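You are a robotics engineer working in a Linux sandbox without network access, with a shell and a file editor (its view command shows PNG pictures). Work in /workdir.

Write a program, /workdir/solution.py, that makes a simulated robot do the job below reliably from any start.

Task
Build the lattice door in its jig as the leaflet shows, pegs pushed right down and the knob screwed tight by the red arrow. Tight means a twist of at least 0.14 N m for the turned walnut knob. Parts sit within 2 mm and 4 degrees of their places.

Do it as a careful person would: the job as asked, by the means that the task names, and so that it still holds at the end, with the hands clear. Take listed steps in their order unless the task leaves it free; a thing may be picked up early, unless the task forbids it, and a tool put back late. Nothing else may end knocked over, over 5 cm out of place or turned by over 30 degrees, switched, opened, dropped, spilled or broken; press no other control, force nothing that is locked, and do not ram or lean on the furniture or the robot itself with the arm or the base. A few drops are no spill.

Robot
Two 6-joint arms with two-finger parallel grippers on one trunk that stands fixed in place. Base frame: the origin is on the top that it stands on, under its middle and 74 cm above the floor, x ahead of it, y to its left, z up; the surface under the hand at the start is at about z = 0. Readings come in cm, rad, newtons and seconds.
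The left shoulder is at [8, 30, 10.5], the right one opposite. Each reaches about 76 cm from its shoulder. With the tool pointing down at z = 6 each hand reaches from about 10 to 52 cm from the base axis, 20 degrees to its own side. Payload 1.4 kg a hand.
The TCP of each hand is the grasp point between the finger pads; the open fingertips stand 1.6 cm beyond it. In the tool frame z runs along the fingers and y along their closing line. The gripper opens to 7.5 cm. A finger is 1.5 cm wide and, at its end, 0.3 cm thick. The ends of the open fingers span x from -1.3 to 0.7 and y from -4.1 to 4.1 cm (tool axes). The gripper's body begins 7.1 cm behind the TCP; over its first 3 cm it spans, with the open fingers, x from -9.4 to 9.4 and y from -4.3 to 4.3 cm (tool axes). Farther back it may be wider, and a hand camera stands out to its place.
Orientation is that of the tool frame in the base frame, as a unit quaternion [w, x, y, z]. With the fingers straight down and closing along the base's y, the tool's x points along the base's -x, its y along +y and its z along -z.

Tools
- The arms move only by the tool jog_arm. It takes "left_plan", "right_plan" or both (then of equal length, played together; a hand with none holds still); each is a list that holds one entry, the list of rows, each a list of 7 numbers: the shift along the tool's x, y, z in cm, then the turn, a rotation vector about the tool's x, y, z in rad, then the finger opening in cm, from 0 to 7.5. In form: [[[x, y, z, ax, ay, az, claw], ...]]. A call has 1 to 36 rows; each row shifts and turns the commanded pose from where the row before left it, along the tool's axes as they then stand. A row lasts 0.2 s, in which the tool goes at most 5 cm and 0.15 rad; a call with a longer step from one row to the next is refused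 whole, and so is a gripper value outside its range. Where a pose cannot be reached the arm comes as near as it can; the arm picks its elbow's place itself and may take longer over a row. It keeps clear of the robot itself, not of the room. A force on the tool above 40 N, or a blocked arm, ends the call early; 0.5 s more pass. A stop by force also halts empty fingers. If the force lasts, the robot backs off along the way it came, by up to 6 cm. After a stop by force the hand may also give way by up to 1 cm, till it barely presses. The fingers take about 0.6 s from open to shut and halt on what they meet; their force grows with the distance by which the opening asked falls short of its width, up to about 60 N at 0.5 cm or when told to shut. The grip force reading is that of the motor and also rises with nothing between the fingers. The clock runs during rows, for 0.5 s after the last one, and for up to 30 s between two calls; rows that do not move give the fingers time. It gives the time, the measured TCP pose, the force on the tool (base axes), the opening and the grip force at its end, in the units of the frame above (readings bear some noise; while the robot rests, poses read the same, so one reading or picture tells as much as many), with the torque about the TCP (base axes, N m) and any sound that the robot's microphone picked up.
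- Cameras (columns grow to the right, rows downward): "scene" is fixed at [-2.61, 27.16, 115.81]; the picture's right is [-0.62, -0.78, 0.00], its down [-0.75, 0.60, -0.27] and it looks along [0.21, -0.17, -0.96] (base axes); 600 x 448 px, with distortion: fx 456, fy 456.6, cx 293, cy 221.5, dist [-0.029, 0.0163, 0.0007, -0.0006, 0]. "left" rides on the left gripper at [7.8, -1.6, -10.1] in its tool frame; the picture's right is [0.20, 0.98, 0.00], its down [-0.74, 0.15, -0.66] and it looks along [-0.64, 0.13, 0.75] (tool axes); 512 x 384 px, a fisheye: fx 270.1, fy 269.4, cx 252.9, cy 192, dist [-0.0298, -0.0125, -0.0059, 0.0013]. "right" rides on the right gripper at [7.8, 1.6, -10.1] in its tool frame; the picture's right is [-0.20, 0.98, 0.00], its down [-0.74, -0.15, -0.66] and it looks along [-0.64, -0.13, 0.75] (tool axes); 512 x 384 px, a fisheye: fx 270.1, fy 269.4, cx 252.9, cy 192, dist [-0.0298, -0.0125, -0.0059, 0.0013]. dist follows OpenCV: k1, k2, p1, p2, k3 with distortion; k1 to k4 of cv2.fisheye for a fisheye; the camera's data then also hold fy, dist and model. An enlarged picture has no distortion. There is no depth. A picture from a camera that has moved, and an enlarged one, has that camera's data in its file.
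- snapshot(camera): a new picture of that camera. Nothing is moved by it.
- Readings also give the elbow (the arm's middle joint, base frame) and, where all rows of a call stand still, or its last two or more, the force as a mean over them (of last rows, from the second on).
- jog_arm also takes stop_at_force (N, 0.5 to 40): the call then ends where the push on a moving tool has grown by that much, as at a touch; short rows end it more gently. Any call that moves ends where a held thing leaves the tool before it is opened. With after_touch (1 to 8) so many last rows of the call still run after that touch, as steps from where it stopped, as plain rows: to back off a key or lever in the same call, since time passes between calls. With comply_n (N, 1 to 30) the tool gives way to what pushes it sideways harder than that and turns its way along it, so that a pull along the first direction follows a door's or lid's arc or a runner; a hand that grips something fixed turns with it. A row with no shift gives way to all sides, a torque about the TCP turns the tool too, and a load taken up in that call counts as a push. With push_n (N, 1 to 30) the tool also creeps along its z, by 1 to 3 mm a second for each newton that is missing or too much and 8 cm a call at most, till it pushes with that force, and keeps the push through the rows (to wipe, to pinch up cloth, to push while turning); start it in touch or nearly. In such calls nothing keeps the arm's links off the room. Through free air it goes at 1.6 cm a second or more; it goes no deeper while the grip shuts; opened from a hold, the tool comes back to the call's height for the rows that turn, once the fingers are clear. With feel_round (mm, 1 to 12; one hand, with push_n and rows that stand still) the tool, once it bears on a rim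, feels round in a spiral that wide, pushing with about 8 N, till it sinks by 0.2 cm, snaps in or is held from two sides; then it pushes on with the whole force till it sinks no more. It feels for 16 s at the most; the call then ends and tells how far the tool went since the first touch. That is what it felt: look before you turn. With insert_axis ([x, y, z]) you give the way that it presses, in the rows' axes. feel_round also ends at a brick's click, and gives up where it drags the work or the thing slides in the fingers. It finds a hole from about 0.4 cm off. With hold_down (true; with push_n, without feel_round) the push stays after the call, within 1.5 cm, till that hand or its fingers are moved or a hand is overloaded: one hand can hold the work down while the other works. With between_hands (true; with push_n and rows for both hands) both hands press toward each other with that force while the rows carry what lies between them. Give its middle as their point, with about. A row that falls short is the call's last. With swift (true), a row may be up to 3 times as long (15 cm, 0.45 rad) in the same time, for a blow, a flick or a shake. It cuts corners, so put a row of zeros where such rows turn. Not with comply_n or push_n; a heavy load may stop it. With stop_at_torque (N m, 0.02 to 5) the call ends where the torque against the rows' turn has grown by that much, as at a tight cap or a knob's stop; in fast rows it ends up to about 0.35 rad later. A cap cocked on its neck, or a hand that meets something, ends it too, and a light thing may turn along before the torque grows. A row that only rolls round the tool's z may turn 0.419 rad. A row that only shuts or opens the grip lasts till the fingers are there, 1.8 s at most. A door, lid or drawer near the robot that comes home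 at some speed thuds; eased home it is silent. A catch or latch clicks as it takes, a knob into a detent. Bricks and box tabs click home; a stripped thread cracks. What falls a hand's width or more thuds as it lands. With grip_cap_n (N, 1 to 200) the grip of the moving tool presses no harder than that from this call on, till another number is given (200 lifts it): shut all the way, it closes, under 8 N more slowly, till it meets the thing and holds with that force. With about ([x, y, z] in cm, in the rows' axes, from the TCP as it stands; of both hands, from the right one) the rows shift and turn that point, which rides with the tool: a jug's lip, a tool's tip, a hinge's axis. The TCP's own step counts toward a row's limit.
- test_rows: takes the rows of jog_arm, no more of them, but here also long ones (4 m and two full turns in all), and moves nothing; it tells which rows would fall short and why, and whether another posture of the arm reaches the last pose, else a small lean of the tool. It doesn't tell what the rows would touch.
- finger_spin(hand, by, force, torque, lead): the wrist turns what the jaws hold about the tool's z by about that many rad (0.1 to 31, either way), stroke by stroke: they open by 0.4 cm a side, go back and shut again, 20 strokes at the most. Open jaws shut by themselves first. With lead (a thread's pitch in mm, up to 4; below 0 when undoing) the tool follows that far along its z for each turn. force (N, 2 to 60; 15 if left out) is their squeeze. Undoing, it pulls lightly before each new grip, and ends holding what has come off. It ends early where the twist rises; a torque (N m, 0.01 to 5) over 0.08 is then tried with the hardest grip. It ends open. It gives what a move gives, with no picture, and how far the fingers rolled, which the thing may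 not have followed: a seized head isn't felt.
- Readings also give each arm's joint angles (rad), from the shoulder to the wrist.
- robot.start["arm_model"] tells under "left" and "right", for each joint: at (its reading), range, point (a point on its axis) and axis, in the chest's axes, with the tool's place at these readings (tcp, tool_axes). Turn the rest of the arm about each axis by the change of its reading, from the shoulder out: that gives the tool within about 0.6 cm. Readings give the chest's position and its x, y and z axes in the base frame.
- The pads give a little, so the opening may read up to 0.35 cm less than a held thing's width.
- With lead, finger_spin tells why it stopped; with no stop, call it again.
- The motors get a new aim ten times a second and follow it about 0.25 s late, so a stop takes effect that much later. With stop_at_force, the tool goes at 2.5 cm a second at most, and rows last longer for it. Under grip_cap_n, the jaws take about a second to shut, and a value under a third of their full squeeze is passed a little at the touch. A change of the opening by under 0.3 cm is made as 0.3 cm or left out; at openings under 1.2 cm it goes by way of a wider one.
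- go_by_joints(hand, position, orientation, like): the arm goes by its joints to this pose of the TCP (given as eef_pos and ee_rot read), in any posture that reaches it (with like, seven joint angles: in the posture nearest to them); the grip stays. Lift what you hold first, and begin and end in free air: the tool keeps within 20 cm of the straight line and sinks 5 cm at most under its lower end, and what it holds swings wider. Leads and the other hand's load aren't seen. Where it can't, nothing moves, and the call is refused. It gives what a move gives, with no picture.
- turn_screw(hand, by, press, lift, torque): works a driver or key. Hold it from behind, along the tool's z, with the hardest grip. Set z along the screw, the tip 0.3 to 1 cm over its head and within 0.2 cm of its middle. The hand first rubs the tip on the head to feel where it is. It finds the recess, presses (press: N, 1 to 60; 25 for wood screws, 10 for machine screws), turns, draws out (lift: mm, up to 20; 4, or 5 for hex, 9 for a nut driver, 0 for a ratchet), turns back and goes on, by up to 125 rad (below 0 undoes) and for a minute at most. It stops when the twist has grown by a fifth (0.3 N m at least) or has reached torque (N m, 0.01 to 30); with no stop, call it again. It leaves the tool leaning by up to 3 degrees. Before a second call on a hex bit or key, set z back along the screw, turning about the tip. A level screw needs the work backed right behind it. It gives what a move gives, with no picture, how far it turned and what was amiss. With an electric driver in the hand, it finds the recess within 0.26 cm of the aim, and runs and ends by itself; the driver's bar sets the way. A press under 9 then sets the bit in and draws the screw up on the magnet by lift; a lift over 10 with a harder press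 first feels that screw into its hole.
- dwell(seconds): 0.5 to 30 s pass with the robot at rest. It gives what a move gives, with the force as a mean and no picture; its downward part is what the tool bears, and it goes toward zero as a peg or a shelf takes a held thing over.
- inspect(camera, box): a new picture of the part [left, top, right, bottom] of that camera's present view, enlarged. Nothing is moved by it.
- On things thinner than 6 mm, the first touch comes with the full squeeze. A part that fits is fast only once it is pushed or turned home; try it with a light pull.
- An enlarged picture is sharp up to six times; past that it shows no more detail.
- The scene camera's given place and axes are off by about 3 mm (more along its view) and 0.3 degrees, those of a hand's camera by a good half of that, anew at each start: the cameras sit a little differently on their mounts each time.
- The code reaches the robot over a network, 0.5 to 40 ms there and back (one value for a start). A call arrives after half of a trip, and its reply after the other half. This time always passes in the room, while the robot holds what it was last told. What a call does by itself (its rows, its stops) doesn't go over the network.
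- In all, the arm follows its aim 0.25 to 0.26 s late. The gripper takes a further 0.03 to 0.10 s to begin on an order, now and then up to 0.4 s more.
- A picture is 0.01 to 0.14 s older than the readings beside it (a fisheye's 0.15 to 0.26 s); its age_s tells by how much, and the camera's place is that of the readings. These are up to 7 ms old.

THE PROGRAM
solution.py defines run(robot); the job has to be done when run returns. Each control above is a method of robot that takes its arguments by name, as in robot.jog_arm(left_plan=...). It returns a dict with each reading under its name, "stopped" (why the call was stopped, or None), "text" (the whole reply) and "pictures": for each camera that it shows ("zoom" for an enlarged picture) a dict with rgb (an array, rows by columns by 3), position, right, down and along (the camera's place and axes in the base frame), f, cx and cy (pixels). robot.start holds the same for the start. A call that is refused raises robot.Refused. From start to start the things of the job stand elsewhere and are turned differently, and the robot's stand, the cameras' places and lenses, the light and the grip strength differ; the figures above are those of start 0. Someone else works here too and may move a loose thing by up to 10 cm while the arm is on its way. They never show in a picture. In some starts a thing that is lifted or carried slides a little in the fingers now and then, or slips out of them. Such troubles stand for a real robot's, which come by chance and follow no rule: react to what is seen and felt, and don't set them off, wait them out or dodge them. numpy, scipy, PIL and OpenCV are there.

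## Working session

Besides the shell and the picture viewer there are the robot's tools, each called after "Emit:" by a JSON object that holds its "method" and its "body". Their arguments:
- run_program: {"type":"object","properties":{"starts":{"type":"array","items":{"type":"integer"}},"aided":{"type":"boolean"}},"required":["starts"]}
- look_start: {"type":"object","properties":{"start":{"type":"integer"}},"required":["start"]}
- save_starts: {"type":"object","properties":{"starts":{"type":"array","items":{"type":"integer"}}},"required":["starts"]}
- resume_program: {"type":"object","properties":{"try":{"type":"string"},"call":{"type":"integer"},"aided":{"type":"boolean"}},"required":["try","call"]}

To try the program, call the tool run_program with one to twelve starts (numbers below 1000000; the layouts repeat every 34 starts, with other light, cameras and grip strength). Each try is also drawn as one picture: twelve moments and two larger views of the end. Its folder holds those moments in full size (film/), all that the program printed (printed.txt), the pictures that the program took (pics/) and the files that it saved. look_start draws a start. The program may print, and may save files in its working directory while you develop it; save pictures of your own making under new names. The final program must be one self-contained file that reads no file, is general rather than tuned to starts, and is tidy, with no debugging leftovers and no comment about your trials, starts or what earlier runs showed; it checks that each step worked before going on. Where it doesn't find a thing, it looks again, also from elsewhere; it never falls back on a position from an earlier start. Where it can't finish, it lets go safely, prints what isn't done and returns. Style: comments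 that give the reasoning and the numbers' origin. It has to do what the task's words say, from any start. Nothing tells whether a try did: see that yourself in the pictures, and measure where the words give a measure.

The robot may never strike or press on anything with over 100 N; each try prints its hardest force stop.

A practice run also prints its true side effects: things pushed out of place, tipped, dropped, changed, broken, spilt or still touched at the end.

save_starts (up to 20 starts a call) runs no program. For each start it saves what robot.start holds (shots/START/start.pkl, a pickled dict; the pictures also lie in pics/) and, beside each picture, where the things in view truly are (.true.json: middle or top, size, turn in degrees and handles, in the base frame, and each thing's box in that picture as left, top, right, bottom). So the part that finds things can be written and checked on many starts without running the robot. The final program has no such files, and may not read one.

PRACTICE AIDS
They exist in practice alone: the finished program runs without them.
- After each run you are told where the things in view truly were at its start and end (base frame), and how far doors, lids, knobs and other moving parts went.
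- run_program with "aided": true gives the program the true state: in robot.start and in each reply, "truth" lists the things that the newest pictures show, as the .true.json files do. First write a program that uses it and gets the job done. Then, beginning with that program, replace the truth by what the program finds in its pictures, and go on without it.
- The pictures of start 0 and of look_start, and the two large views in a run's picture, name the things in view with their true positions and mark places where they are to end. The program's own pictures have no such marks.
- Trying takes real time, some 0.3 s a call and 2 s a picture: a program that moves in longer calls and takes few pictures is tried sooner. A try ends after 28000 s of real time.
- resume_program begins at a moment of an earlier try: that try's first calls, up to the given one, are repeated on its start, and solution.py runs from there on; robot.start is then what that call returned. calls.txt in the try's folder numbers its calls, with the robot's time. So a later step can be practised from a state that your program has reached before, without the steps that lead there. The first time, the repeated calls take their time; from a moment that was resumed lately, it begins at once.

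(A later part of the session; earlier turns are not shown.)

```bash
cd /workdir; cat parts/50_survey*
```

```text
# ------------------------------------------------------------------------------------------ finding things

class Map:
    """A grid of points over a part of the bench, on which views are laid together."""

    def __init__(self, frame, low, high, cell, height):
        xs, ys = np.arange(low[0], high[0], cell), np.arange(low[1], high[1], cell)
        self.cell, self.shape = cell, (len(xs), len(ys))
        grid = np.stack([*np.meshgrid(xs, ys, indexing="ij"), np.full(self.shape, height)], axis=-1)
        self.points = apply(frame, grid.reshape(-1, 3))

    def blend(self, views, features, bodies=()):
        """features(view, colours, pixels) at each point, from the steepest view that sees it, and where any does."""
        total, best = None, np.full(len(self.points), 0.35)
        for view in views:
            pixels = view.project(self.points)
            steep = unit(view.camera[:3, 3] - self.points)[:, 2]
            seen = np.flatnonzero(view.inside(pixels) & (steep > best))
            seen = seen[~view.hidden(self.points[seen], bodies)]
            values = features(view, view.colours(pixels.reshape(*self.shape, 2)).reshape(-1, 3)[seen], pixels[seen])
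            total = np.zeros((len(best), values.shape[1]), np.float32) if total is None else total
            total[seen], best[seen] = values, steep[seen]
        return total.reshape(*self.shape, -1), best.reshape(self.shape) > 0.35

    def find_plate(self, views, half, sign):
        """The likeliest pose, up to a half turn, of a rectangle that is warmer (sign 1) or colder (-1) in
        colour than each of its four borders, and by how much."""
        span = COLOURS[PLY, :2] - COLOURS[BLUE, :2]
        warmth, seen = self.blend(views, lambda view, rgb, _: chroma(rgb)[:, :2] @ span[:, None] / (span @ span))
        warmth, seen = sign * warmth[..., 0] * seen, seen.astype(np.float32)
        size = math.ceil((math.hypot(*half) + 3) / self.cell)
        u, v = np.mgrid[-size:size + 1, -size:size + 1] * self.cell
        best = (-1.0, None)
        for yaw in np.arange(-math.pi / 2, math.pi / 2 - 0.01, math.pi / 16):
            x, y = u * math.cos(yaw) + v * math.sin(yaw), v * math.cos(yaw) - u * math.sin(yaw)
            along, across = np.abs(x) < half[0], np.abs(y) < half[1]
            masks = [along & across] + [across & (np.abs(x - s * (half[0] + 1.2)) < 1.2) for s in (-1, 1)]
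            masks += [along & (np.abs(y - s * (half[1] + 1.2)) < 1.2) for s in (-1, 1)]
            kernels = [(mask / mask.sum()).astype(np.float32) for mask in masks]
            shares = np.array([cv2.filter2D(seen, -1, k, borderType=cv2.BORDER_CONSTANT) for k in kernels])
            means = np.array([cv2.filter2D(warmth, -1, k, borderType=cv2.BORDER_CONSTANT) for k in kernels])
            means /= np.maximum(shares, 0.01)
            merit = np.where(shares.min(axis=0) > 0.35, means[0] - (means[1:].max(axis=0) + means[1:].mean(axis=0)) / 2, -1)
            if merit.max() > best[0]:
                best = (float(merit.max()), pose(self.points[merit.argmax()] * [1, 1, 0], rot(yaw * Z)))
        return best


def sample(view, points):
    """The median colour of those points that show."""
    points = points[view.inside(view.project(points)) & ~view.hidden(points)]
    return np.median(view.colours(view.project(points)[None])[0], axis=0) if len(points) > 2 else None


def learn_colours(view, jig):
    grid = np.array([(x, y, BOARD) for x in np.arange(-11, 11.1, 0.5) for y in np.arange(-13, 13.1, 0.5)])
    x, y = np.abs(grid[:, :2]).T
    colours = [sample(view, apply(jig, grid[mask])) for mask in ((x > 7.8) & (y < 7.5) | (y > 10.2) & (x < 5),
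                                                                 (x < 6) & (y < 8.5))]
    if all(colour is not None for colour in colours):
        view.palette.learn(*colours)


def spot_jig(view):
    """The jig's pose as this view has it, if it shows: a cold panel on warm plywood, and the red arrow."""
    eye = view.camera[:3, 3]
    contrast, jig = Map(np.eye(4), eye - 55, eye + 55, 0.6, 1.4).find_plate([view], (6.9, 9.4), -1)
    if contrast < 0.4:
        return None
    learn_colours(view, jig)
    fit = match([view], [(JIG, jig)], jig, [0.8, 0.8, 0.8, 0.04, 0.04, 0.08])
    log("spot %.2f %.2f" % (contrast, fit.score), deg(untwist(fit.motion @ jig)))  #DBG
    dump("spot", view, fit)  #DBG
    if fit.score < 0.18:
        return None
    ends = [fit.motion @ jig @ turned(k * math.pi * Z) for k in (0, 1)]
    colours = [sample(view, apply(end, [(-11.5 + 0.2 * a, 0.2 * b, BOARD) for a, b in CORNERS])) for end in ends]
    red = [0.5 if colour is None else (chroma(colour) - view.palette.offset)[0] for colour in colours]
    return ends[int(np.argmax(red))] if abs(red[0] - red[1]) > 0.2 else None


def level(where):
    return pose(where[:3, 3] * [1, 1, 0], rot(heading(where[:3, 0]) * Z))


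def find_jig(bench):
    """Look down on the middle of the arms' reach, from side to side. Returns the arm that saw the jig."""
    for distance, y in itertools.product((36, 30), (12, -12, 24, -24, 2, -2)):
        arm, area = bench.arms[y > 0], [(31 + 11 * a, y + 13 * b, 1) for a, b in CORNERS]
        jig = spot_jig(bench.view(arm)) if bench.go_to_one(arm, bench.vantages(arm, area, distance)) else None
        if jig is not None:
            bench.jig = level(jig)
            return arm
    raise Trouble("the jig is not to be seen")


def calibrate(bench, arm, landmarks, count):
    """Look at the landmarks from postures that are as unlike as can be, which shows the joints' errors."""
    choices = [c for _, where in landmarks for distance in (21, 27, 35) for c in bench.vantages(arm, where[:3, 3], distance)]
    been, good = [arm.q], 0
    for _ in range(2 * count):
        choices.sort(key=lambda c: -min(np.abs(c[1] - q) @ [2, 1, 1, 1, 1, 0.7] for q in been) + 3 * c[0][2, 2])
        if good == count or not bench.go_to_one(arm, choices):
            break
        been.append(arm.q)
        before = arm.tool  #DBG
        fit = arm.locate([bench.view(arm)], landmarks)
        log("cal", arm.name, fit and "%.2f %d" % (fit.score, fit.support), deg(untwist(inv(before) @ arm.tool)))  #DBG
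        good += fit is not None
    if good < 3:
        raise Trouble(f"the {arm.name} camera does not make out the jig")


def set_up(bench, arm):
    """Teach an arm its camera's colours and mount, and its own errors."""
    for distance in (30, 36, 42, 26):
        if bench.go_to_one(arm, bench.vantages(arm, bench.jig[:3, 3], distance)):
            jig = spot_jig(bench.view(arm))
            if jig is not None:
                arm.errors[18:20] += bench.jig[:2, 3] - jig[:2, 3]
                break
    else:
        raise Trouble(f"the {arm.name} camera does not find the jig")
    arm.find_mount()
    view = bench.view(arm)
    if arm.locate([view], [(JIG, bench.jig)]):
        learn_colours(view, bench.jig)
    calibrate(bench, arm, [(JIG, bench.jig)], 5)


def scan(bench, targets, distance=28):
    """A wide view of each target, taken by the nearer hand."""
    views = []
    for arm in bench.arms:
        for target in targets:
            if arm is min(bench.arms, key=lambda a: np.linalg.norm(a.foot - target)):
                if bench.go_to_one(arm, bench.vantages(arm, target, distance) + bench.vantages(arm, target, distance + 8)):
                    views.append(bench.view(arm))
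    return views


def bench_map(bench, cell, middle=(0, 0, 0), radius=200):
    """A map of the bench's top within a square about a point."""
    middle, (low, high) = apply(inv(bench.jig), middle)[:2], np.transpose([BENCH_X, BENCH_Y])
    return Map(bench.jig, np.clip(middle - radius, low, high - 5), np.clip(middle + radius, low + 5, high), cell, 0.6)


def best_views(views, points, bodies=()):
    """The views in order of how fully, how steeply and from how near they show these points."""
    def merit(view):
        shown = view.inside(view.project(points), 4) & ~view.hidden(points, bodies)
        sight = view.camera[:3, 3] - points.mean(axis=0)
        return shown.mean() ** 3 * unit(sight)[2] / np.linalg.norm(sight)
    return sorted(views, key=merit, reverse=True)


def find_tray(bench, views):
    chart = bench_map(bench, 0.6)
    for view in views:
        view.blockers.append((JIG, bench.jig, 0.3))
    _, tray = chart.find_plate(views, TRAY.high[:2], 1)
    for view in views:
        view.blockers.pop()
    if tray is not None:
        view = best_views(views, apply(tray, [(a * 11, b * 13, 1) for a, b in CORNERS] + [Z]))[0]
        ends = [tray @ turned(k * math.pi * Z) for k in (0, 1)]
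        fits = [match([view], [(TRAY, end)], end, [0.6, 0.6, 0.1, 0.005, 0.005, 0.06]) for end in ends]
        fit, end = max(zip(fits, ends), key=lambda pair: pair[0].score)
        log("tray", [round(f.score, 2) for f in fits], deg(untwist(inv(bench.jig) @ fit.motion @ end)))  #DBG
        if fit.score > 0.15:
            bench.tray = level(fit.motion @ end)


def find_leaflet(bench, views):
    """The leaflet is the one large pale patch. Its foot is the straight stretch of the patch's near edge."""
    chart = bench_map(bench, 0.4)
    chart.points[:, 2] = 0
    pale, _ = chart.blend(views, lambda view, rgb, _: view.palette.shares(rgb)[:, [WHITE, MAPLE]].sum(axis=1, keepdims=True))
    patch = cv2.morphologyEx((cv2.blur(pale[..., 0], (3, 3)) > 0.6).astype(np.uint8), cv2.MORPH_OPEN, np.ones((5, 5)))
    patch[:int(-BENCH_X[0] / chart.cell)] = 0
    columns = np.flatnonzero(patch.any(axis=0))
    edge = chart.points.reshape(*chart.shape, 3)[patch.argmax(axis=0)[columns], columns]
    foot = edge[:0]
    for a, b in zip(edge, edge[40:]):
        on_line = edge[np.abs(np.cross(edge - a, unit(b - a))[:, 2]) < 0.5]
        foot = max(foot, on_line, key=len)
    if len(foot) * chart.cell > 25:
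        # It is an A3 sheet that leans back by 30 degrees; the box also takes in the fold behind it.
        middle, axes = (foot[0] + foot[-1]) / 2, rot((heading(foot[-1] - foot[0]) - math.pi / 2) * Z)
        half = max(21.5, np.linalg.norm(foot[-1] - foot[0]) / 2, 43 - np.linalg.norm(foot[-1] - foot[0]) / 2)
        bench.leaflet = (pose(middle, axes @ rot(0.52 * Y)) @ pose((7.7, 0, 15)), (8, half, 16))
        log("leaflet", apply(inv(bench.jig), middle), half)  #DBG


def strongest_strip(points, width):
    """Among scattered points, the straight unbroken strip of this width that holds the most. Returns its
    middle, heading and length, and which points are in it."""
    angles = np.arange(120) * math.pi / 120
    across = (points[:, :2] - points[:, :2].mean(axis=0)) @ np.array([-np.sin(angles), np.cos(angles)])
    bins = np.round((across - across.min()) / 0.1).astype(int)
    counts = np.array([np.bincount(column, minlength=bins.max() + 1) for column in bins.T], np.float32)
    counts = cv2.blur(cv2.blur(counts, (int(width / 0.1) | 1, 1), borderType=cv2.BORDER_CONSTANT), (5, 1))
    angle, offset = np.unravel_index(counts.argmax(), counts.shape)
    inside = np.abs(bins[:, angle] - offset) * 0.1 <= width / 2 + 0.1
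    along = points @ [math.cos(angles[angle]), math.sin(angles[angle]), 0]
    ordered = np.sort(along[inside])
    run = max(np.split(ordered, np.flatnonzero(np.diff(ordered) > 1.5) + 1), key=len)
    inside &= (along >= run[0]) & (along <= run[-1])
    middle = points[inside].mean(axis=0)
    middle += ((run[0] + run[-1]) / 2 - along[inside].mean()) * rot(angles[angle] * Z)[:, 0]
    return middle, angles[angle], run[-1] - run[0] + 0.2, inside


def rest_on(ground, middle, yaw, kind, rest, overhang=0.3):
    """The pose of a part that lies in one of its rests along a heading over a point. Like any straight thing,
    it bears on the highest line between two points of the ground to either side of its middle."""
    corners, axes = np.vstack([apply(rest, block.corners) for block in kind.shape.blocks]), rot(yaw * Z)
    half = max(corners[:, 0].max() - overhang, 0.1)
    spots = np.linspace(-half, half, 2 * math.ceil(half / 0.4) + 2)
    heights = ground.heights(middle + np.outer(spots, axes[:, 0]))
    near, far = np.split(np.array([spots, heights]), 2, axis=1)
    slopes = (far[1] - near[1][:, None]) / (far[0] - near[0][:, None])
    levels = near[1][:, None] - slopes * near[0][:, None] - 1e-3 * np.abs(slopes)
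    slope = slopes.flat[levels.argmax()] * (not kind.round)
    return pose((*middle[:2], levels.max() - corners[:, 2].min()), axes @ rot(-math.atan(slope) * Y)) @ rest


def resting(ground, middle, yaw, kind, rest):
    """The poses that such a part may have: its ends may or may not reach a step, and a peg may be in a hole."""
    where, other = (rest_on(ground, middle, yaw, kind, rest, overhang) for overhang in (0.2, 1.3))
    if kind is PEG and abs(rest[2, 2]) > 0.9 and where[2, 3] > 3:
        return [where, shifted(where, -1.0 * Z)]
    return [where, other] if gap(where, other)[0] > 0.1 else [where]


def guesses(kinds, ground, material, middle, yaw, length):
    """Those of these kinds of part, with poses, that might show as this strip."""
    for kind in kinds:
        for rest in kind.rests if kind.material == material else ():
            half = np.abs(rest[:3, :3]) @ kind.half
            # A part may show shorter where it is hidden, and longer by its height in a slanting view.
            spare = 2 * half[0] - length
            if -1.5 - 1.5 * half[2] < spare < 1.5 + 0.9 * half[0]:
                for shift in (0,) if abs(spare) < 1 else (-spare / 2, 0, spare / 2):
                    for where in resting(ground, middle + shift * rot(yaw * Z)[:, 0], yaw, kind, rest):
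                        yield kind, where


def seated(ground, kind, where, eye):
    """A single view tells depth badly: move a fitted pose along the line of sight till it rests on the ground.
    Returns that pose, if it is near, and how far the part's ends had to go."""
    frame, sight = axis_frame(kind, where), where[:3, 3] - eye
    rest = max(kind.rests, key=lambda r: (r[2, 2] * where[2, 2] + (frame @ r)[0, 2] * where[0, 2] + (frame @ r)[1, 2] * where[1, 2])
               if kind.round else np.sum((kind.twins @ inv(where) @ frame @ r)[:, range(3), range(3)], axis=1).max())
    options = []
    for option in resting(ground, where[:3, 3], heading(frame[:3, 0]), kind, rest):
        option = shifted(option, sight * [1, 1, 0] * (option[2, 3] - where[2, 3]) / sight[2])
        option = min(option @ kind.twins, key=lambda twin: gap(twin, where)[1])
        distance, angle = gap(option, where)
        options.append((distance + np.abs((option - where)[2, :3]) @ kind.half * 0.7, option))
    distance, option = min(options, key=lambda pair: pair[0])
    return (option if distance < 1.1 else where), distance


def axis_frame(kind, where):
    """A level frame at a part's middle, with its x along the part."""
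    axis = where[:3, 2] if kind.round else where[:3, 0]
    return pose(where[:3, 3], rot(heading(axis) * Z))


def filling(view, shape, where, others):
    """The pixels that a shape covers, one in four of them, with the material that it shows at each."""
    labels = np.full(view.rgb.shape[:2], OTHER, np.uint8)
    for block in shape.blocks:
        corners = apply(where, block.corners)
        hull = cv2.convexHull(np.round(8 * view.project(corners)).astype(np.int32))
        cv2.fillConvexPoly(labels, hull, block.material, shift=3)
    rows, columns = 2 * np.argwhere(labels[::2, ::2] != OTHER).T
    pixels = np.column_stack([columns, rows])
    seen = ~view.hidden(view.on_level(pixels, where[2, 3] + 0.2), others)
    return view.rgb[rows[seen], columns[seen]], labels[rows[seen], columns[seen]]


def weigh(view, kind, where, doubt, others):
    """Fit a part to a view. Returns the evidence for it and its pose. The evidence, in pixels along the part,
    is that of the edges that agree and of the inside that has the right colour, less what fails to show."""
    fit = match([view], [(kind.shape, where)], axis_frame(kind, where), doubt, others)
    where = fit.motion @ where
    colours, labels = filling(view, kind.shape, where, others)
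    if not fit.traces or len(labels) < 8:
        return -1.0, where, fit
    trace, own = fit.traces[0], np.sum(view.palette.shares(colours) * KIN[labels], axis=1).mean()
    outline = trace.outline * trace.length
    edges = (trace.agreed - np.where(trace.outline, 0.22, 0.06)) @ trace.length
    fit.own = own, edges / (outline.sum() + 30)  #DBG
    if own < 0.45 or edges < 0.08 * (outline.sum() + 30):
        return -1.0, where, fit
    # Where a whole stretch of the part shows no outline on either side, the part is not there.
    stretch = ((apply(inv(where), trace.points)[:, 0] + 15) / 1.5).astype(int)
    lengths = np.bincount(stretch, outline)
    missing = lengths @ (np.bincount(stretch, outline * trace.agreed) < 0.15 * lengths)
    return edges - 2 * missing + (own - 0.7) * outline.sum(), where, fit


def right_way_round(views, kind, where, others):
    """A long part fills the same box after a half turn about any axis. With the pose held fast, the edges that
    these four share count alike, and the notches and laps decide."""
    turns, merits = [np.eye(4)] + [turned(math.pi * axis) for axis in (X, Y, Z)], np.zeros(4)
    for view in views:
        fitted = match([view], [(kind.shape, where)], where, [0.15, 0.15, 0.15, 0.02, 0.01, 0.01], others).motion @ where
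        for k, turn in enumerate(turns):
            fit = match([view], [(kind.shape, fitted @ turn)], where, [0.02] + [1e-3] * 2 + [1e-4] * 3, others)
            merits[k] += sum((trace.agreed - np.where(trace.outline, 0.3, 0.15)) @ trace.length for trace in fit.traces)
    log("   round", kind.name, merits.astype(int))  #DBG
    return where @ turns[merits.argmax()]


def has_stud(view, stile):
    """Whether brass shows where the stud of an upright stile would stand."""
    points = np.array(list(itertools.product(*[np.linspace(-0.7, 0.7, 15)] * 2, [1.2])))
    shares = view.palette.shares(view.colours(view.project(apply(stile, points))[None]))[0]
    return np.mean(shares[:, BRASS] > 0.6) > 0.06


Strip = collections.namedtuple("Strip", "material middle yaw length")


def axis_points(strip, beyond=0.0):
    return strip.middle + np.outer(np.linspace(-1, 1, 9) * (strip.length / 2 + beyond), rot(strip.yaw * Z)[:, 0])


def find_strips(bench, views, middle=(0, 0, 0), radius=200):
    """Strips of the parts' colours that these views show, apart from the parts that are known."""
    chart = bench_map(bench, 0.2 if radius > 8 else 0.1, middle, radius)
    chart.points[:, 2] += Room(bench.fixtures(combs=False)).heights(chart.points)
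    known = [(thing.kind.shape, thing.pose, 0.35) for thing in bench.loose]
    if bench.leaflet:
        known.append((Shape([box(*np.outer(bench.leaflet[1], (-1, 1)), WHITE)], spacing=50), bench.leaflet[0], 0.3))

    def unexplained(view, rgb, pixels):
        """A part may have fallen on the door, so built-in parts explain only their own colours."""
        shares, beyond = view.palette.shares(rgb)[:, [CHERRY, MAPLE, WALNUT]], view.on_level(pixels, 0)
        for material, margin, columns in ((CHERRY, 0.3, [0]), (MAPLE, 0.25, [1]), (WALNUT, 0.25, [0, 2])):
            bodies = [(t.kind.shape, t.pose, margin) for t in bench.placed.values() if t.kind.material == material]
            if bodies:
                shares[np.ix_(view.hidden(beyond, bodies), columns)] = 0
        return shares

    shares, _ = chart.blend(views, unexplained, known)
    cherry, maple, walnut = (cv2.blur(shares[..., k], (3, 3)) for k in range(3))
    # Walnut that stands on wood shines as red as cherry, but cherry parts are all broad.
    broad = cv2.morphologyEx((cherry > 0.5).astype(np.uint8), cv2.MORPH_OPEN, np.ones((int(1.2 / chart.cell),) * 2))
    slim = (cherry + walnut > 0.5) & (cv2.dilate(broad, np.ones((int(1.8 / chart.cell),) * 2)) == 0)
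    for material, mask, width, least in ((CHERRY, broad > 0, 2.8, 8), (MAPLE, maple > 0.5, 0.8, 1.5), (WALNUT, slim, 0.9, 0.35)):
        count, labels = cv2.connectedComponents(cv2.dilate(mask.astype(np.uint8), np.ones((5, 5))))
        for label in range(1, count):
            points = chart.points[(mask & (labels == label)).ravel()]
            while len(points):
                *strip, inside = strongest_strip(points, width)
                if inside.sum() * chart.cell ** 2 < least:
                    break
                yield Strip(material, *strip)
                local = (points - strip[0]) @ rot(strip[1] * Z)
                points = points[(np.abs(local[:, 0]) > strip[2] / 2 + 0.6) | (np.abs(local[:, 1]) > width / 2 + 0.6)]


def covers(thing, point):
    return np.all(np.abs(apply(inv(thing.pose), point)) < thing.kind.half + 0.7)


def overlap(a, b):
    one, other = carried(a.pose, a.kind.spheres), carried(b.pose, b.kind.spheres)
    return np.mean(np.min(cdist(one[:, :3], other[:, :3]) - one[:, 3:] - other[:, 3], axis=1) < 0.3) > 0.3


def examine(bench, seed, kinds):
    """Look at a strip from half a radian to either side, where notches show as gaps and a standing peg differs
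    from a lying one, and add the parts that it is made of."""
    arm = min(bench.arms, key=lambda a: np.linalg.norm(a.foot - seed.middle))
    ends, views = axis_points(seed, 2.5), []
    for slant in (-0.55, 0.55):
        side = rot(seed.yaw * Z) @ rot(slant * X) @ Z
        if any(bench.go_to_one(arm, bench.vantages(arm, ends, distance + 0.3 * seed.length, side)) for distance in (17, 23, 30)):
            views.append(bench.view(arm, np.vstack([ends + 2.5 * way for way in (X, Y, -X, -Y, Z)])))
            views[-1].seed = seed  #DBG
    for thing in make_out(bench, views, seed, kinds):
        if not thing.kind.round:
            arm.locate(views[-1:], [(thing.kind.shape, thing.pose)], bench.bodies(-0.25), looseness(arm, thing, 0.3))


def looseness(arm, thing, doubt):
    """The covariance of a loose part's pose in a tool's frame: if it lies level, its height is known."""
    up = np.abs(thing.pose[2, :3])
    slanted = (max(up[2], math.hypot(*up[:2])) if thing.kind.round else up.max()) < 0.9998
    return spread(inv(arm.tool) @ axis_frame(thing.kind, thing.pose),
                  [doubt, doubt, *([0.15, 0.1, 0.03] if slanted else [0.03, 0.004, 0.004]), doubt / max(thing.kind.half[0], 2)])


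def make_out(bench, views, seed, kinds):
    """Each guess that fits one view is tried in the other; those that fit both and rest on the ground win."""
    ground, others, found = Room(bench.fixtures(combs=False)), bench.bodies(-0.25), []
    for view, other in zip(views, views[::-1]):
        for strip in find_strips(bench, [view], seed.middle, seed.length / 2 + 5):
            if strip.material != seed.material or cdist(axis_points(strip), axis_points(seed)).min() > 2:
                continue
            doubt = [0.5, 0.35, 0.2, 0.1, 0.02 + 0.1 / strip.length, 0.02 + 0.2 / strip.length]
            tried = [(*weigh(view, kind, where, doubt, others)[:2], kind) for kind, where in guesses(kinds, ground, *strip)]
            for evidence, where, kind in sorted(tried, key=lambda entry: -entry[0])[:4]:
                if evidence > 0:
                    more, second, fit = weigh(other, kind, where, [0.25] * 3 + [0.05, 0.02, 0.02], others)
                    rest, afloat = seated(ground, kind, blend(where, second, 0.5), (view.camera + other.camera)[:3, 3] / 2)
                    unseen = other.hidden(apply(where, kind.spheres[:, :3]), others).mean() > 0.6
                    if more > 0 or unseen:
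                        doubtful = (gap(where, second)[0] / 1.2) ** 2 + np.clip((afloat - 0.5) / 1.4, 0, 0.7) ** 2
                        found.append(((evidence + max(more, 0)) * math.exp(-doubtful), Thing(kind, rest)))
                        found[-1][1].dbg = other, fit, (int(evidence), int(more), round(gap(where, second)[0], 1), round(afloat, 1))  #DBG
    found.sort(key=lambda entry: -entry[0])
    log("id", seed.middle, [(t.kind.name[:5], face(t), int(e), t.dbg[2]) for e, t in found[:5]])  #DBG
    things, built_in = [], [thing for thing in bench.placed.values() if thing.kind.material == seed.material]
    for _, thing in found:
        if not any(overlap(thing, known) or overlap(known, thing) for known in bench.loose + things + built_in):
            if thing.kind.half[0] > 5:
                thing.pose = right_way_round(views, thing.kind, thing.pose, others)
            if thing.kind in (STUDDED, PLAIN) and thing.pose[2, 2] > 0.9:
                thing.kind = STUDDED if any(has_stud(view, thing.pose) for view in views) else PLAIN
            things.append(thing)
            dump("id", *thing.dbg[:2]); del thing.dbg  #DBG
    bench.loose += things
    return things


def lacking(bench):
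    """How many parts of each kind are still to be found (below 0: too many were made out)."""
    open_slots = [slot.kind for step in STEPS for slot in step if slot not in bench.placed]
    return {kind: open_slots.count(kind) - sum(thing.kind is kind for thing in bench.loose) for kind in KINDS}


def examine_all(bench, seeds):
    """Examine the seeds that may be a lacking part: hand by hand, the nearest one next, but for those that a
    found part explains."""
    materials = {kind.material for kind, count in lacking(bench).items() if count > 0}
    kinds = list(dict.fromkeys(slot.kind for step in STEPS for slot in step if slot not in bench.placed))
    seeds, last = [seed for seed in seeds if seed.material in materials], bench.arms[0].tool[:3, 3]
    while seeds:
        seed = seeds.pop(int(np.argmin([np.linalg.norm(s.middle - last) + 100 * (s.middle[1] > 0) for s in seeds])))
        if not any(thing.kind.material == seed.material and covers(thing, seed.middle) for thing in bench.loose):
            examine(bench, seed, kinds)
            last = seed.middle


def survey(bench):
    """Look over the whole bench, each time from other places, and examine all that is not known yet."""
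    shift = (0, 1, -1)[bench.surveys % 3]
    bench.surveys += 1
    xs, ys = np.add((-22, 0, 21), -5 * abs(shift)), np.linspace(BENCH_Y[0] + 12, BENCH_Y[1] - 12, 6) + 6 * shift
    views = scan(bench, [apply(bench.jig, (x, y, 0)) for k, y in enumerate(ys) for x in xs[::(-1) ** k]])
    if bench.tray is None:
        find_tray(bench, views)
    if bench.leaflet is None:
        find_leaflet(bench, views)
    examine_all(bench, find_strips(bench, views))
    inventory(bench)  #DBG
    bench.scan = [v.number for v in views]  #DBG


def look_round(bench, place):
    """Find what lies unknown within 18 cm of a place."""
    examine_all(bench, find_strips(bench, scan(bench, [place * [1, 1, 0]]), place, 18))
    inventory(bench)  #DBG
```

```bash
cd /workdir; cat parts/70_plan* parts/90_job*; cat src/dbg.py
```

```text
# ------------------------------------------------------------------------------------------------ planning

# One carry: an arm takes the part with a grip, opening by a spare, and leaves it at a target (None: its slot).
# With a relay, which is a pose in the air and a grip, the other hand takes the part over on the way.
Carry = collections.namedtuple("Carry", "cost arm grip spare target relay", defaults=(None, None, None))


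def slot_pose(bench, slot):
    """Where a part has to go so as to meet the earlier parts as they lie: a least-squares shift and turn."""
    rows, values = list(np.diag([0.05, 0.05, 0.5])), [0, 0, 0]
    for guide, x, y, axes in slot.guides:
        point = np.array([x, y, BOARD + 1.2])
        moved = apply(inv(bench.jig) @ bench.placed[guide].pose @ inv(guide.pose), point) - point
        lever = np.cross(Z, point - slot.pose[:3, 3])
        for k in map("xy".index, axes):
            rows.append([k == 0, k == 1, lever[k]])
            values.append(moved[k])
    x, y, turn = np.linalg.lstsq(np.array(rows, float), values, rcond=None)[0]
    return bench.jig @ pose(slot.pose[:3, 3] + (x, y, 0), rot(turn * Z) @ slot.pose[:3, :3])


def ways_to_take(bench, thing):
    """All the grips that either arm can have on a loose part, the best first. After setbacks, chance has a
    say, so that the same mistake is not made again and again."""
    found, missed = [], sum(np.linalg.norm(place - thing.place) < 2 for place in bench.misses)
    for grips in (thing.kind.grips, thing.kind.last_resorts):
        for arm in bench.arms if missed > 1 or all(carry.cost > 3.5 for carry in found) else ():
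            room = bench.room(arm, thing, parked=True)
            for grip in grips:
                spare = next((s for s in SPARES if stance(arm, room, thing.kind, thing.pose, grip, s) is not None), None)
                if spare:
                    cost = grip.cost + SPARES.index(spare) ** 2 + missed + bench.rng.uniform(0, 0.6) * min(bench.setbacks, 4)
                    found.append(Carry(cost, arm, grip, spare))
    return sorted(found, key=lambda carry: carry.cost)


def ways_to_fit(bench, slot):
    """All the grips with which either arm can put a part in its slot, the best first. They come from above,
    and to be spun, the knob has to stand right on the tool's axis."""
    found, where = [], slot_pose(bench, slot)
    grips = [grip for grip in slot.kind.grips if grip.tool[2, 2] < (-0.999 if slot.kind is KNOB else -0.8)]
    for arm in bench.arms:
        room = bench.room(arm, parked=True)
        across = 0.06 * max(0, 3 - arm.side * where[1, 3])  # on the other hand's side, that hand cannot look on
        found += [Carry(grip.cost + across, arm, grip) for grip in grips
                  if stance(arm, room, slot.kind, where, grip, SPARES[1]) is not None]
    return sorted(found, key=lambda carry: carry.cost)


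def free_places(bench, thing, rest, arms, margin):
    """Poses in this rest on the bare mat, with a margin free all round; those handiest for the arms first."""
    kind, room = thing.kind, bench.room(arms[0], thing, parked=True)
    room.halves[0] = 0  # the mat itself is no obstacle
    spots = bench_map(bench, margin + 0.5).points * [1, 1, 0]
    away = np.max([np.abs(np.linalg.norm(spots - arm.foot * [1, 1, 0], axis=1) - 33) for arm in arms], axis=0)
    for spot in spots[np.argsort(away + 0.02 * np.linalg.norm(spots - thing.place, axis=1))[:np.sum(away < 20)]]:
        for yaw in np.arange(1 if kind.round and abs(rest[2, 2]) > 0.9 else 16) * math.pi / 8:
            where = pose(spot, rot(yaw * Z)) @ rest
            spheres = carried(where, kind.spheres) + [0, 0, 0, margin]
            on_bench = np.all(np.abs(apply(inv(bench.jig), spheres[:, :3])[:, :2]) < np.array([27, BENCH_Y[1] - 6]))
            if on_bench and room.clearance(spheres) > 0:
                yield where


def suits(kind, rest, grip):
    """Whether the hand comes from above and clears the mat when it has this grip on a part in this rest."""
    tools = rest @ kind.twins @ (grip.after or grip).tool
    tool = tools[tools[:, 2, 2].argmin()]
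    return tool[2, 2] < STEEP and (carried(tool, hand_spheres(grip.width)) @ [0, 0, 1, -1]).min() > -0.05


def by_way_of_mat(bench, thing, rest, firsts, seconds, effort):
    """The best carry with one of the first grips to a free place, from which one of the second grips can take
    the part on. With more effort, more grips and tighter places are tried."""
    kind, rooms = thing.kind, {arm: bench.room(arm, thing, parked=True) for arm in bench.arms}
    options = []
    for arms in itertools.product(bench.arms, repeat=2):
        lists = [list(itertools.islice((c for c in carries if c.arm is arm and suits(kind, rest, c.grip)), 4 * effort))
                 for arm, carries in zip(arms, (firsts, seconds))]
        places = free_places(bench, thing, rest, arms, 2.5 if effort == 1 else 1.3) if all(lists) else ()
        for where in itertools.islice(places, 150 * effort):
            ends = (next((c for c in carries if stance(c.arm, rooms[c.arm], kind, where, c.grip.after or c.grip, SPARES[0])
                          is not None), None) for carries in lists)
            ends = list(itertools.takewhile(bool, ends))
            if len(ends) == 2:
                options.append(ends[0]._replace(cost=1.5 + 0.3 * ends[0].cost + ends[1].cost, target=where))
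                break
    return min(options, key=lambda carry: carry.cost, default=None)


def meeting(bench, thing, carry):
    """A relay in which the other hand gets a long part a quarter turn nearer to its top. The part is rolled
    by 45 degrees, so that each hand comes from its own side."""
    kind, giver, taker, held = thing.kind, carry.arm, bench.other(carry.arm), carry.grip.after or carry.grip
    rooms, options = [bench.room(arm, thing, parked=True) for arm in (giver, taker)], []
    grips = [grip for grip in kind.grips if abs(grip.tool[0, 2]) < 0.01
             and kind.turns_left(pose(axes=DOWN) @ inv(grip.tool)) == kind.turns_left(thing.pose) - 1]
    for x, yaw, roll in itertools.product((30, 36), np.arange(12) * math.pi / 6, (-math.pi / 4, math.pi / 4)):
        where = pose((x, 0, 13), rot(yaw * Z) @ rot(roll * X)) @ kind.rest_of(thing.pose)
        first = stance(giver, rooms[0], kind, where, held, SPARES[0])
        if first is not None and giver.side * first[1, 2] < -0.4:
            rooms[1].spheres = giver.spheres(giver.reach(first), held.width, False) + [0, 0, 0, 0.6]
            for grip in grips:
                second = stance(taker, rooms[1], kind, where, grip, SPARES[0])
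                if second is not None:
                    ease = min(slack(arm.reach(tool @ pose(-back * Z), -1)) for back in (0, HOVER + 1)
                               for arm, tool in ((giver, first), (taker, second)))
                    options += [(grip.cost - 3 * ease, where, grip)] * bool(ease > 0.1)
                    break
    return min(options, key=lambda option: option[0], default=())[1:]


def detour(bench, thing, takes, fits, effort):
    """A carry that leaves a part handier for its slot, and a quarter turn nearer to upright if it is not."""
    kind, turns = thing.kind, thing.kind.turns_left(thing.pose)
    anyhow = [Carry(grip.cost, arm, grip) for grip in kind.grips for arm in bench.arms]
    onward = fits if turns < 2 else anyhow
    for rest in (rest for rest in kind.rests if kind.turns_left(rest) == max(turns - 1, 0)):
        if kind.round or not turns:
            carry = by_way_of_mat(bench, thing, rest, takes, onward, effort)
            if carry or not turns:
                return carry
            anyhow = [carry for carry in anyhow if suits(kind, rest, carry.grip)]
            break
        for carry in takes[:12 * effort]:
            relay = meeting(bench, thing, carry)
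            last = relay and by_way_of_mat(bench, thing, rest, [Carry(0, bench.other(carry.arm), relay[1])], onward, effort)
            if last:
                return carry._replace(cost=carry.cost + last.cost, target=last.target, relay=relay)
    # It cannot be turned from where it lies, so it is first brought to a better place.
    return by_way_of_mat(bench, thing, kind.rest_of(thing.pose), takes, anyhow, effort) if effort > 1 else None


def plan(bench, things, slot, effort):
    """The best next carry that brings one of these parts on its way to a slot, and that part; or nothing."""
    takes, fits = {thing: ways_to_take(bench, thing) for thing in things}, ways_to_fit(bench, slot)
    extra = {(carry.arm, id(carry.grip)): carry.cost - carry.grip.cost for carry in fits}
    options = [(carry._replace(cost=carry.cost + extra[carry.arm, id(carry.grip)]), thing)
               for thing in things for carry in takes[thing] if (carry.arm, id(carry.grip)) in extra]
    for thing in sorted(filter(takes.get, things), key=lambda thing: takes[thing][0].cost + 3 * slot.kind.turns_left(thing.pose)):
        if fits and all(carry.target is None and carry.cost > fits[0].cost + 1.5 for carry, _ in options):
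            carry = detour(bench, thing, takes[thing], fits, effort)
            options += [(carry, thing)] if carry else []
    return min(options, key=lambda option: option[0].cost, default=())


# ------------------------------------------------------------------------------------------------- the job

def advance(bench, slots):
    """Make the best carry toward one of these slots."""
    kind = slots[0].kind
    things, first = [thing for thing in bench.loose if thing.kind is kind], bench.setbacks // 3 % len(slots)
    for effort, slot in itertools.product((1, 4), slots[first:] + slots[:first]):
        best = plan(bench, things, slot, effort)
        if best:
            break
    else:
        bench.loose = [thing for thing in bench.loose if thing.kind is not kind]
        survey(bench)
        raise Trouble(f"no {kind.name} was to be had")
    (_, arm, grip, spare, target, relay), thing = best
    log("CARRY", kind.name, arm.name, "cost %.1f" % best[0].cost, face(thing), thing.place, None if target is None else target[:3, 3], "RELAY" * bool(relay), "spare", spare, "resort" * all(grip is not g for g in kind.grips), "cant" * bool(grip.after))  #DBG
    take(bench, arm, thing, grip, spare)
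    grip = grip.after or grip
    if relay:
        hand_over(bench, arm, grip, *relay)
        arm, grip = bench.other(arm), relay[1]
    if target is None:
        insert(bench, arm, slot, grip)
        bench.setbacks = 0
    else:
        set_down(bench, arm, grip, target)


def put_aside(bench, arm):
    """Put the held part down on the mat, as near to upright as its hold allows, so that it can be taken anew."""
    thing, room = Thing(arm.load, arm.tool @ arm.hold), bench.room(arm, parked=True)
    for rest in sorted(thing.kind.rests, key=thing.kind.turns_left):
        grip = Grip(0, inv(rest) @ pose(0.4 * Z) @ rest @ inv(arm.hold), arm.width)  # the tips may stick out below it
        for where in itertools.islice(free_places(bench, thing, rest, [arm], 2), 400 * suits(thing.kind, rest, grip)):
            if stance(arm, room, thing.kind, where, grip, SPARES[0]) is not None:
                return set_down(bench, arm, grip, where)
    raise Trouble(f"there is no place for the {thing.kind.name}")


def clear_hands(bench):
    """After trouble: draw both hands out, the empty one first, and put down what is held."""
    for arm in sorted(bench.arms, key=lambda arm: bool(arm.load)):
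        arm.took(arm.robot.dwell(seconds=0.5))
        if arm.load and arm.width < 0.15:
            bench.hints.append(arm.tool[:3, 3])
            arm.load = arm.hold = None
        if arm.tool[2, 3] < 8 or gap(arm.tool, bench.other(arm).tool)[0] < 6 and not arm.load:
            arm.rise(HOVER + 1)
    for arm in bench.arms:
        if arm.load:
            put_aside(bench, arm)


def get_ready(bench):
    first = find_jig(bench)
    for arm in (first, bench.other(first)):
        set_up(bench, arm)


def build(bench):
    """Work through the leaflet. After any trouble the hands are cleared, and what is in doubt is looked at."""
    for step in STEPS:
        carries = 0
        checkpoint(bench, step[0].kind.name)  #DBG
        while slots := [slot for slot in step if slot not in bench.placed]:
            carries += 1
            VIEWS.clear()  #DBG
            try:
                if bench.setbacks:
                    clear_hands(bench)
                while bench.hints:
                    look_round(bench, bench.hints.pop())
                advance(bench, slots)
            except (Trouble, bench.robot.Refused) as trouble:
                log("TROUBLE", trouble)  #DBG
                bench.setbacks += 1
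                if bench.setbacks > 8:
                    raise
            if carries > 12 * len(step):
                raise Trouble(f"the {step[0].kind.name} does not get to its place")


def run(robot):
    robot = Counted(robot)  #DBG
    bench = Bench(robot)
    try:
        get_ready(bench)
        while bench.surveys < 3 and max(lacking(bench).values()) > 0:
            survey(bench)
        save("scan.pkl", views=[pack(v) for v in VIEWS], scan=bench.scan, jig=bench.jig, tray=bench.tray, leaflet=bench.leaflet)  #DBG
        build(bench)
        print("The door is built.")
    except (Trouble, robot.Refused) as trouble:
        left = collections.Counter(slot.kind.name for step in STEPS for slot in step if slot not in bench.placed)
        print(f"Stopped, as {trouble}. Not fitted:", ", ".join(f"{count} x {name}" for name, count in left.items()))
    try:
        clear_hands(bench)
        for arm in bench.arms:
            bench.park(arm)
    except (Trouble, robot.Refused) as trouble:
        print(f"The arms are not parked, as {trouble}.")
import pickle, time
from PIL import Image
np.set_printoptions(precision=3,suppress=True,linewidth=200)
def draw(view,traces=(),k=1,gain=1.3):
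    im=cv2.resize(np.clip(view.rgb*float(gain),0,255).astype(np.uint8),None,fx=k,fy=k,interpolation=cv2.INTER_CUBIC)
    for t in traces:
        if t.view is not view: continue
        ag=getattr(t,'agreed',np.ones(len(t.pixels)))
        for p,a in zip(t.pixels,ag):
            cv2.circle(im,tuple(int(round(x)) for x in ((p+.5)*k-.5)*16),16,(0,255,0) if a>.3 else (255,255,0) if a>.1 else (255,0,0),-1,cv2.LINE_AA,4)
    return im
_n=[0]
def dump(tag,view,*fits):
    if tag in NODUMP: return
    _n[0]+=1
    Image.fromarray(draw(view,[t for f in fits if f for t in f.traces])).save('d%04d_%s.jpg'%(_n[0],tag),quality=88)
def deg(six): return np.r_[six[:3],np.degrees(six[3:])]

VIEWS=[]
def keep_view(arm,view):
    view.arm=arm.name;view.number=len(VIEWS);view.q=arm.q;view.width=arm.width;VIEWS.append(view)
def pack(v):
    return dict(rgb=v.rgb,f=v.f,cx=v.centre[0],cy=v.centre[1],camera=v.camera,pal=(v.palette.offset,v.palette.gain,v.palette.doubt),balls=v.balls,
      blockers=[(1 if s is FINGERS[1] else -1 if s is FINGERS[-1] else 0,w,m) for s,w,m in v.blockers if s in (FINGERS[1],FINGERS[-1],PALM)],arm=v.arm,q=v.q,width=v.width,seed=tuple(getattr(v,'seed',())))
def unpack(d):
    p=Palette();p.offset,p.gain,p.doubt=d['pal']
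    v=View(d,d['camera'],p,[(FINGERS[k] if k else PALM,w,m) for k,w,m in d['blockers']]);v.balls=d['balls'];v.arm=d['arm'];v.q=d['q'];v.width=d['width'];v.seed=d.get('seed');return v
def save(name,**k): pickle.dump(k,open(name,'wb'))
_log=[None]
def log(*a):
    if _log[0] is None: _log[0]=open('log.txt','w');_log.append(time.time())
    print('%4d'%(time.time()-_log[1]),*a,file=_log[0],flush=True)

class Counted:
    def __init__(s,robot,n=0,limit=2700): watchdog(limit);s.r=robot;s.n=n;s.start=robot.start;s.Refused=robot.Refused
    def __getattr__(s,k):
        f=getattr(s.r,k)
        def g(**a):
            s.n+=1;return f(**a)
        return g
def _ids(robot):
    o={'robot':robot,'Bench':Bench,'Arm':Arm,'Thing':Thing,'Palette':Palette}
    for i,k in enumerate(KINDS): o['k%d'%i]=k
    for i,k in enumerate(s for st in STEPS for s in st): o['s%d'%i]=k
    return o
def checkpoint(bench,tag):
    robot=bench.arms[0].robot;ids={id(v):k for k,v in _ids(robot).items()}
    class P(pickle.Pickler):
        def persistent_id(s,o): return ids.get(id(o))
    for a in bench.arms: a.reply={k:v for k,v in a.reply.items() if k!='pictures'}
    with open('cp_%d.pkl'%robot.n,'wb') as f: P(f).dump(bench)
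    log('CHECKPOINT',robot.n,tag)
def restore(robot,path):
    ids=_ids(robot)
    class U(pickle.Unpickler):
        def persistent_load(s,k): return ids[k]
    if robot is not None: robot.n=int(path.split('_')[-1][:-4])
    return U(open(path,'rb')).load()
def face(t):
    up=t.pose[2,:3];k=np.abs(up).argmax();return ('+' if up[k]>0 else '-')+'xyz'[k]
def inventory(bench):
    log([sum(t.kind is k for t in bench.loose) for k in KINDS],' '.join('%s%s(%.0f,%.0f,%.1f)'%(t.kind.name[:3],face(t),*t.place) for t in bench.loose))
NODUMP=('align','spot','mount','side')
import signal, threading, os, sys
def watchdog(seconds):
    def boom(*a): raise SystemExit('watchdog')
    try: signal.signal(signal.SIGALRM,boom);signal.alarm(seconds)
    except ValueError: pass
    t=threading.Timer(seconds+20,lambda:os._exit(3));t.daemon=True;t.start()
```

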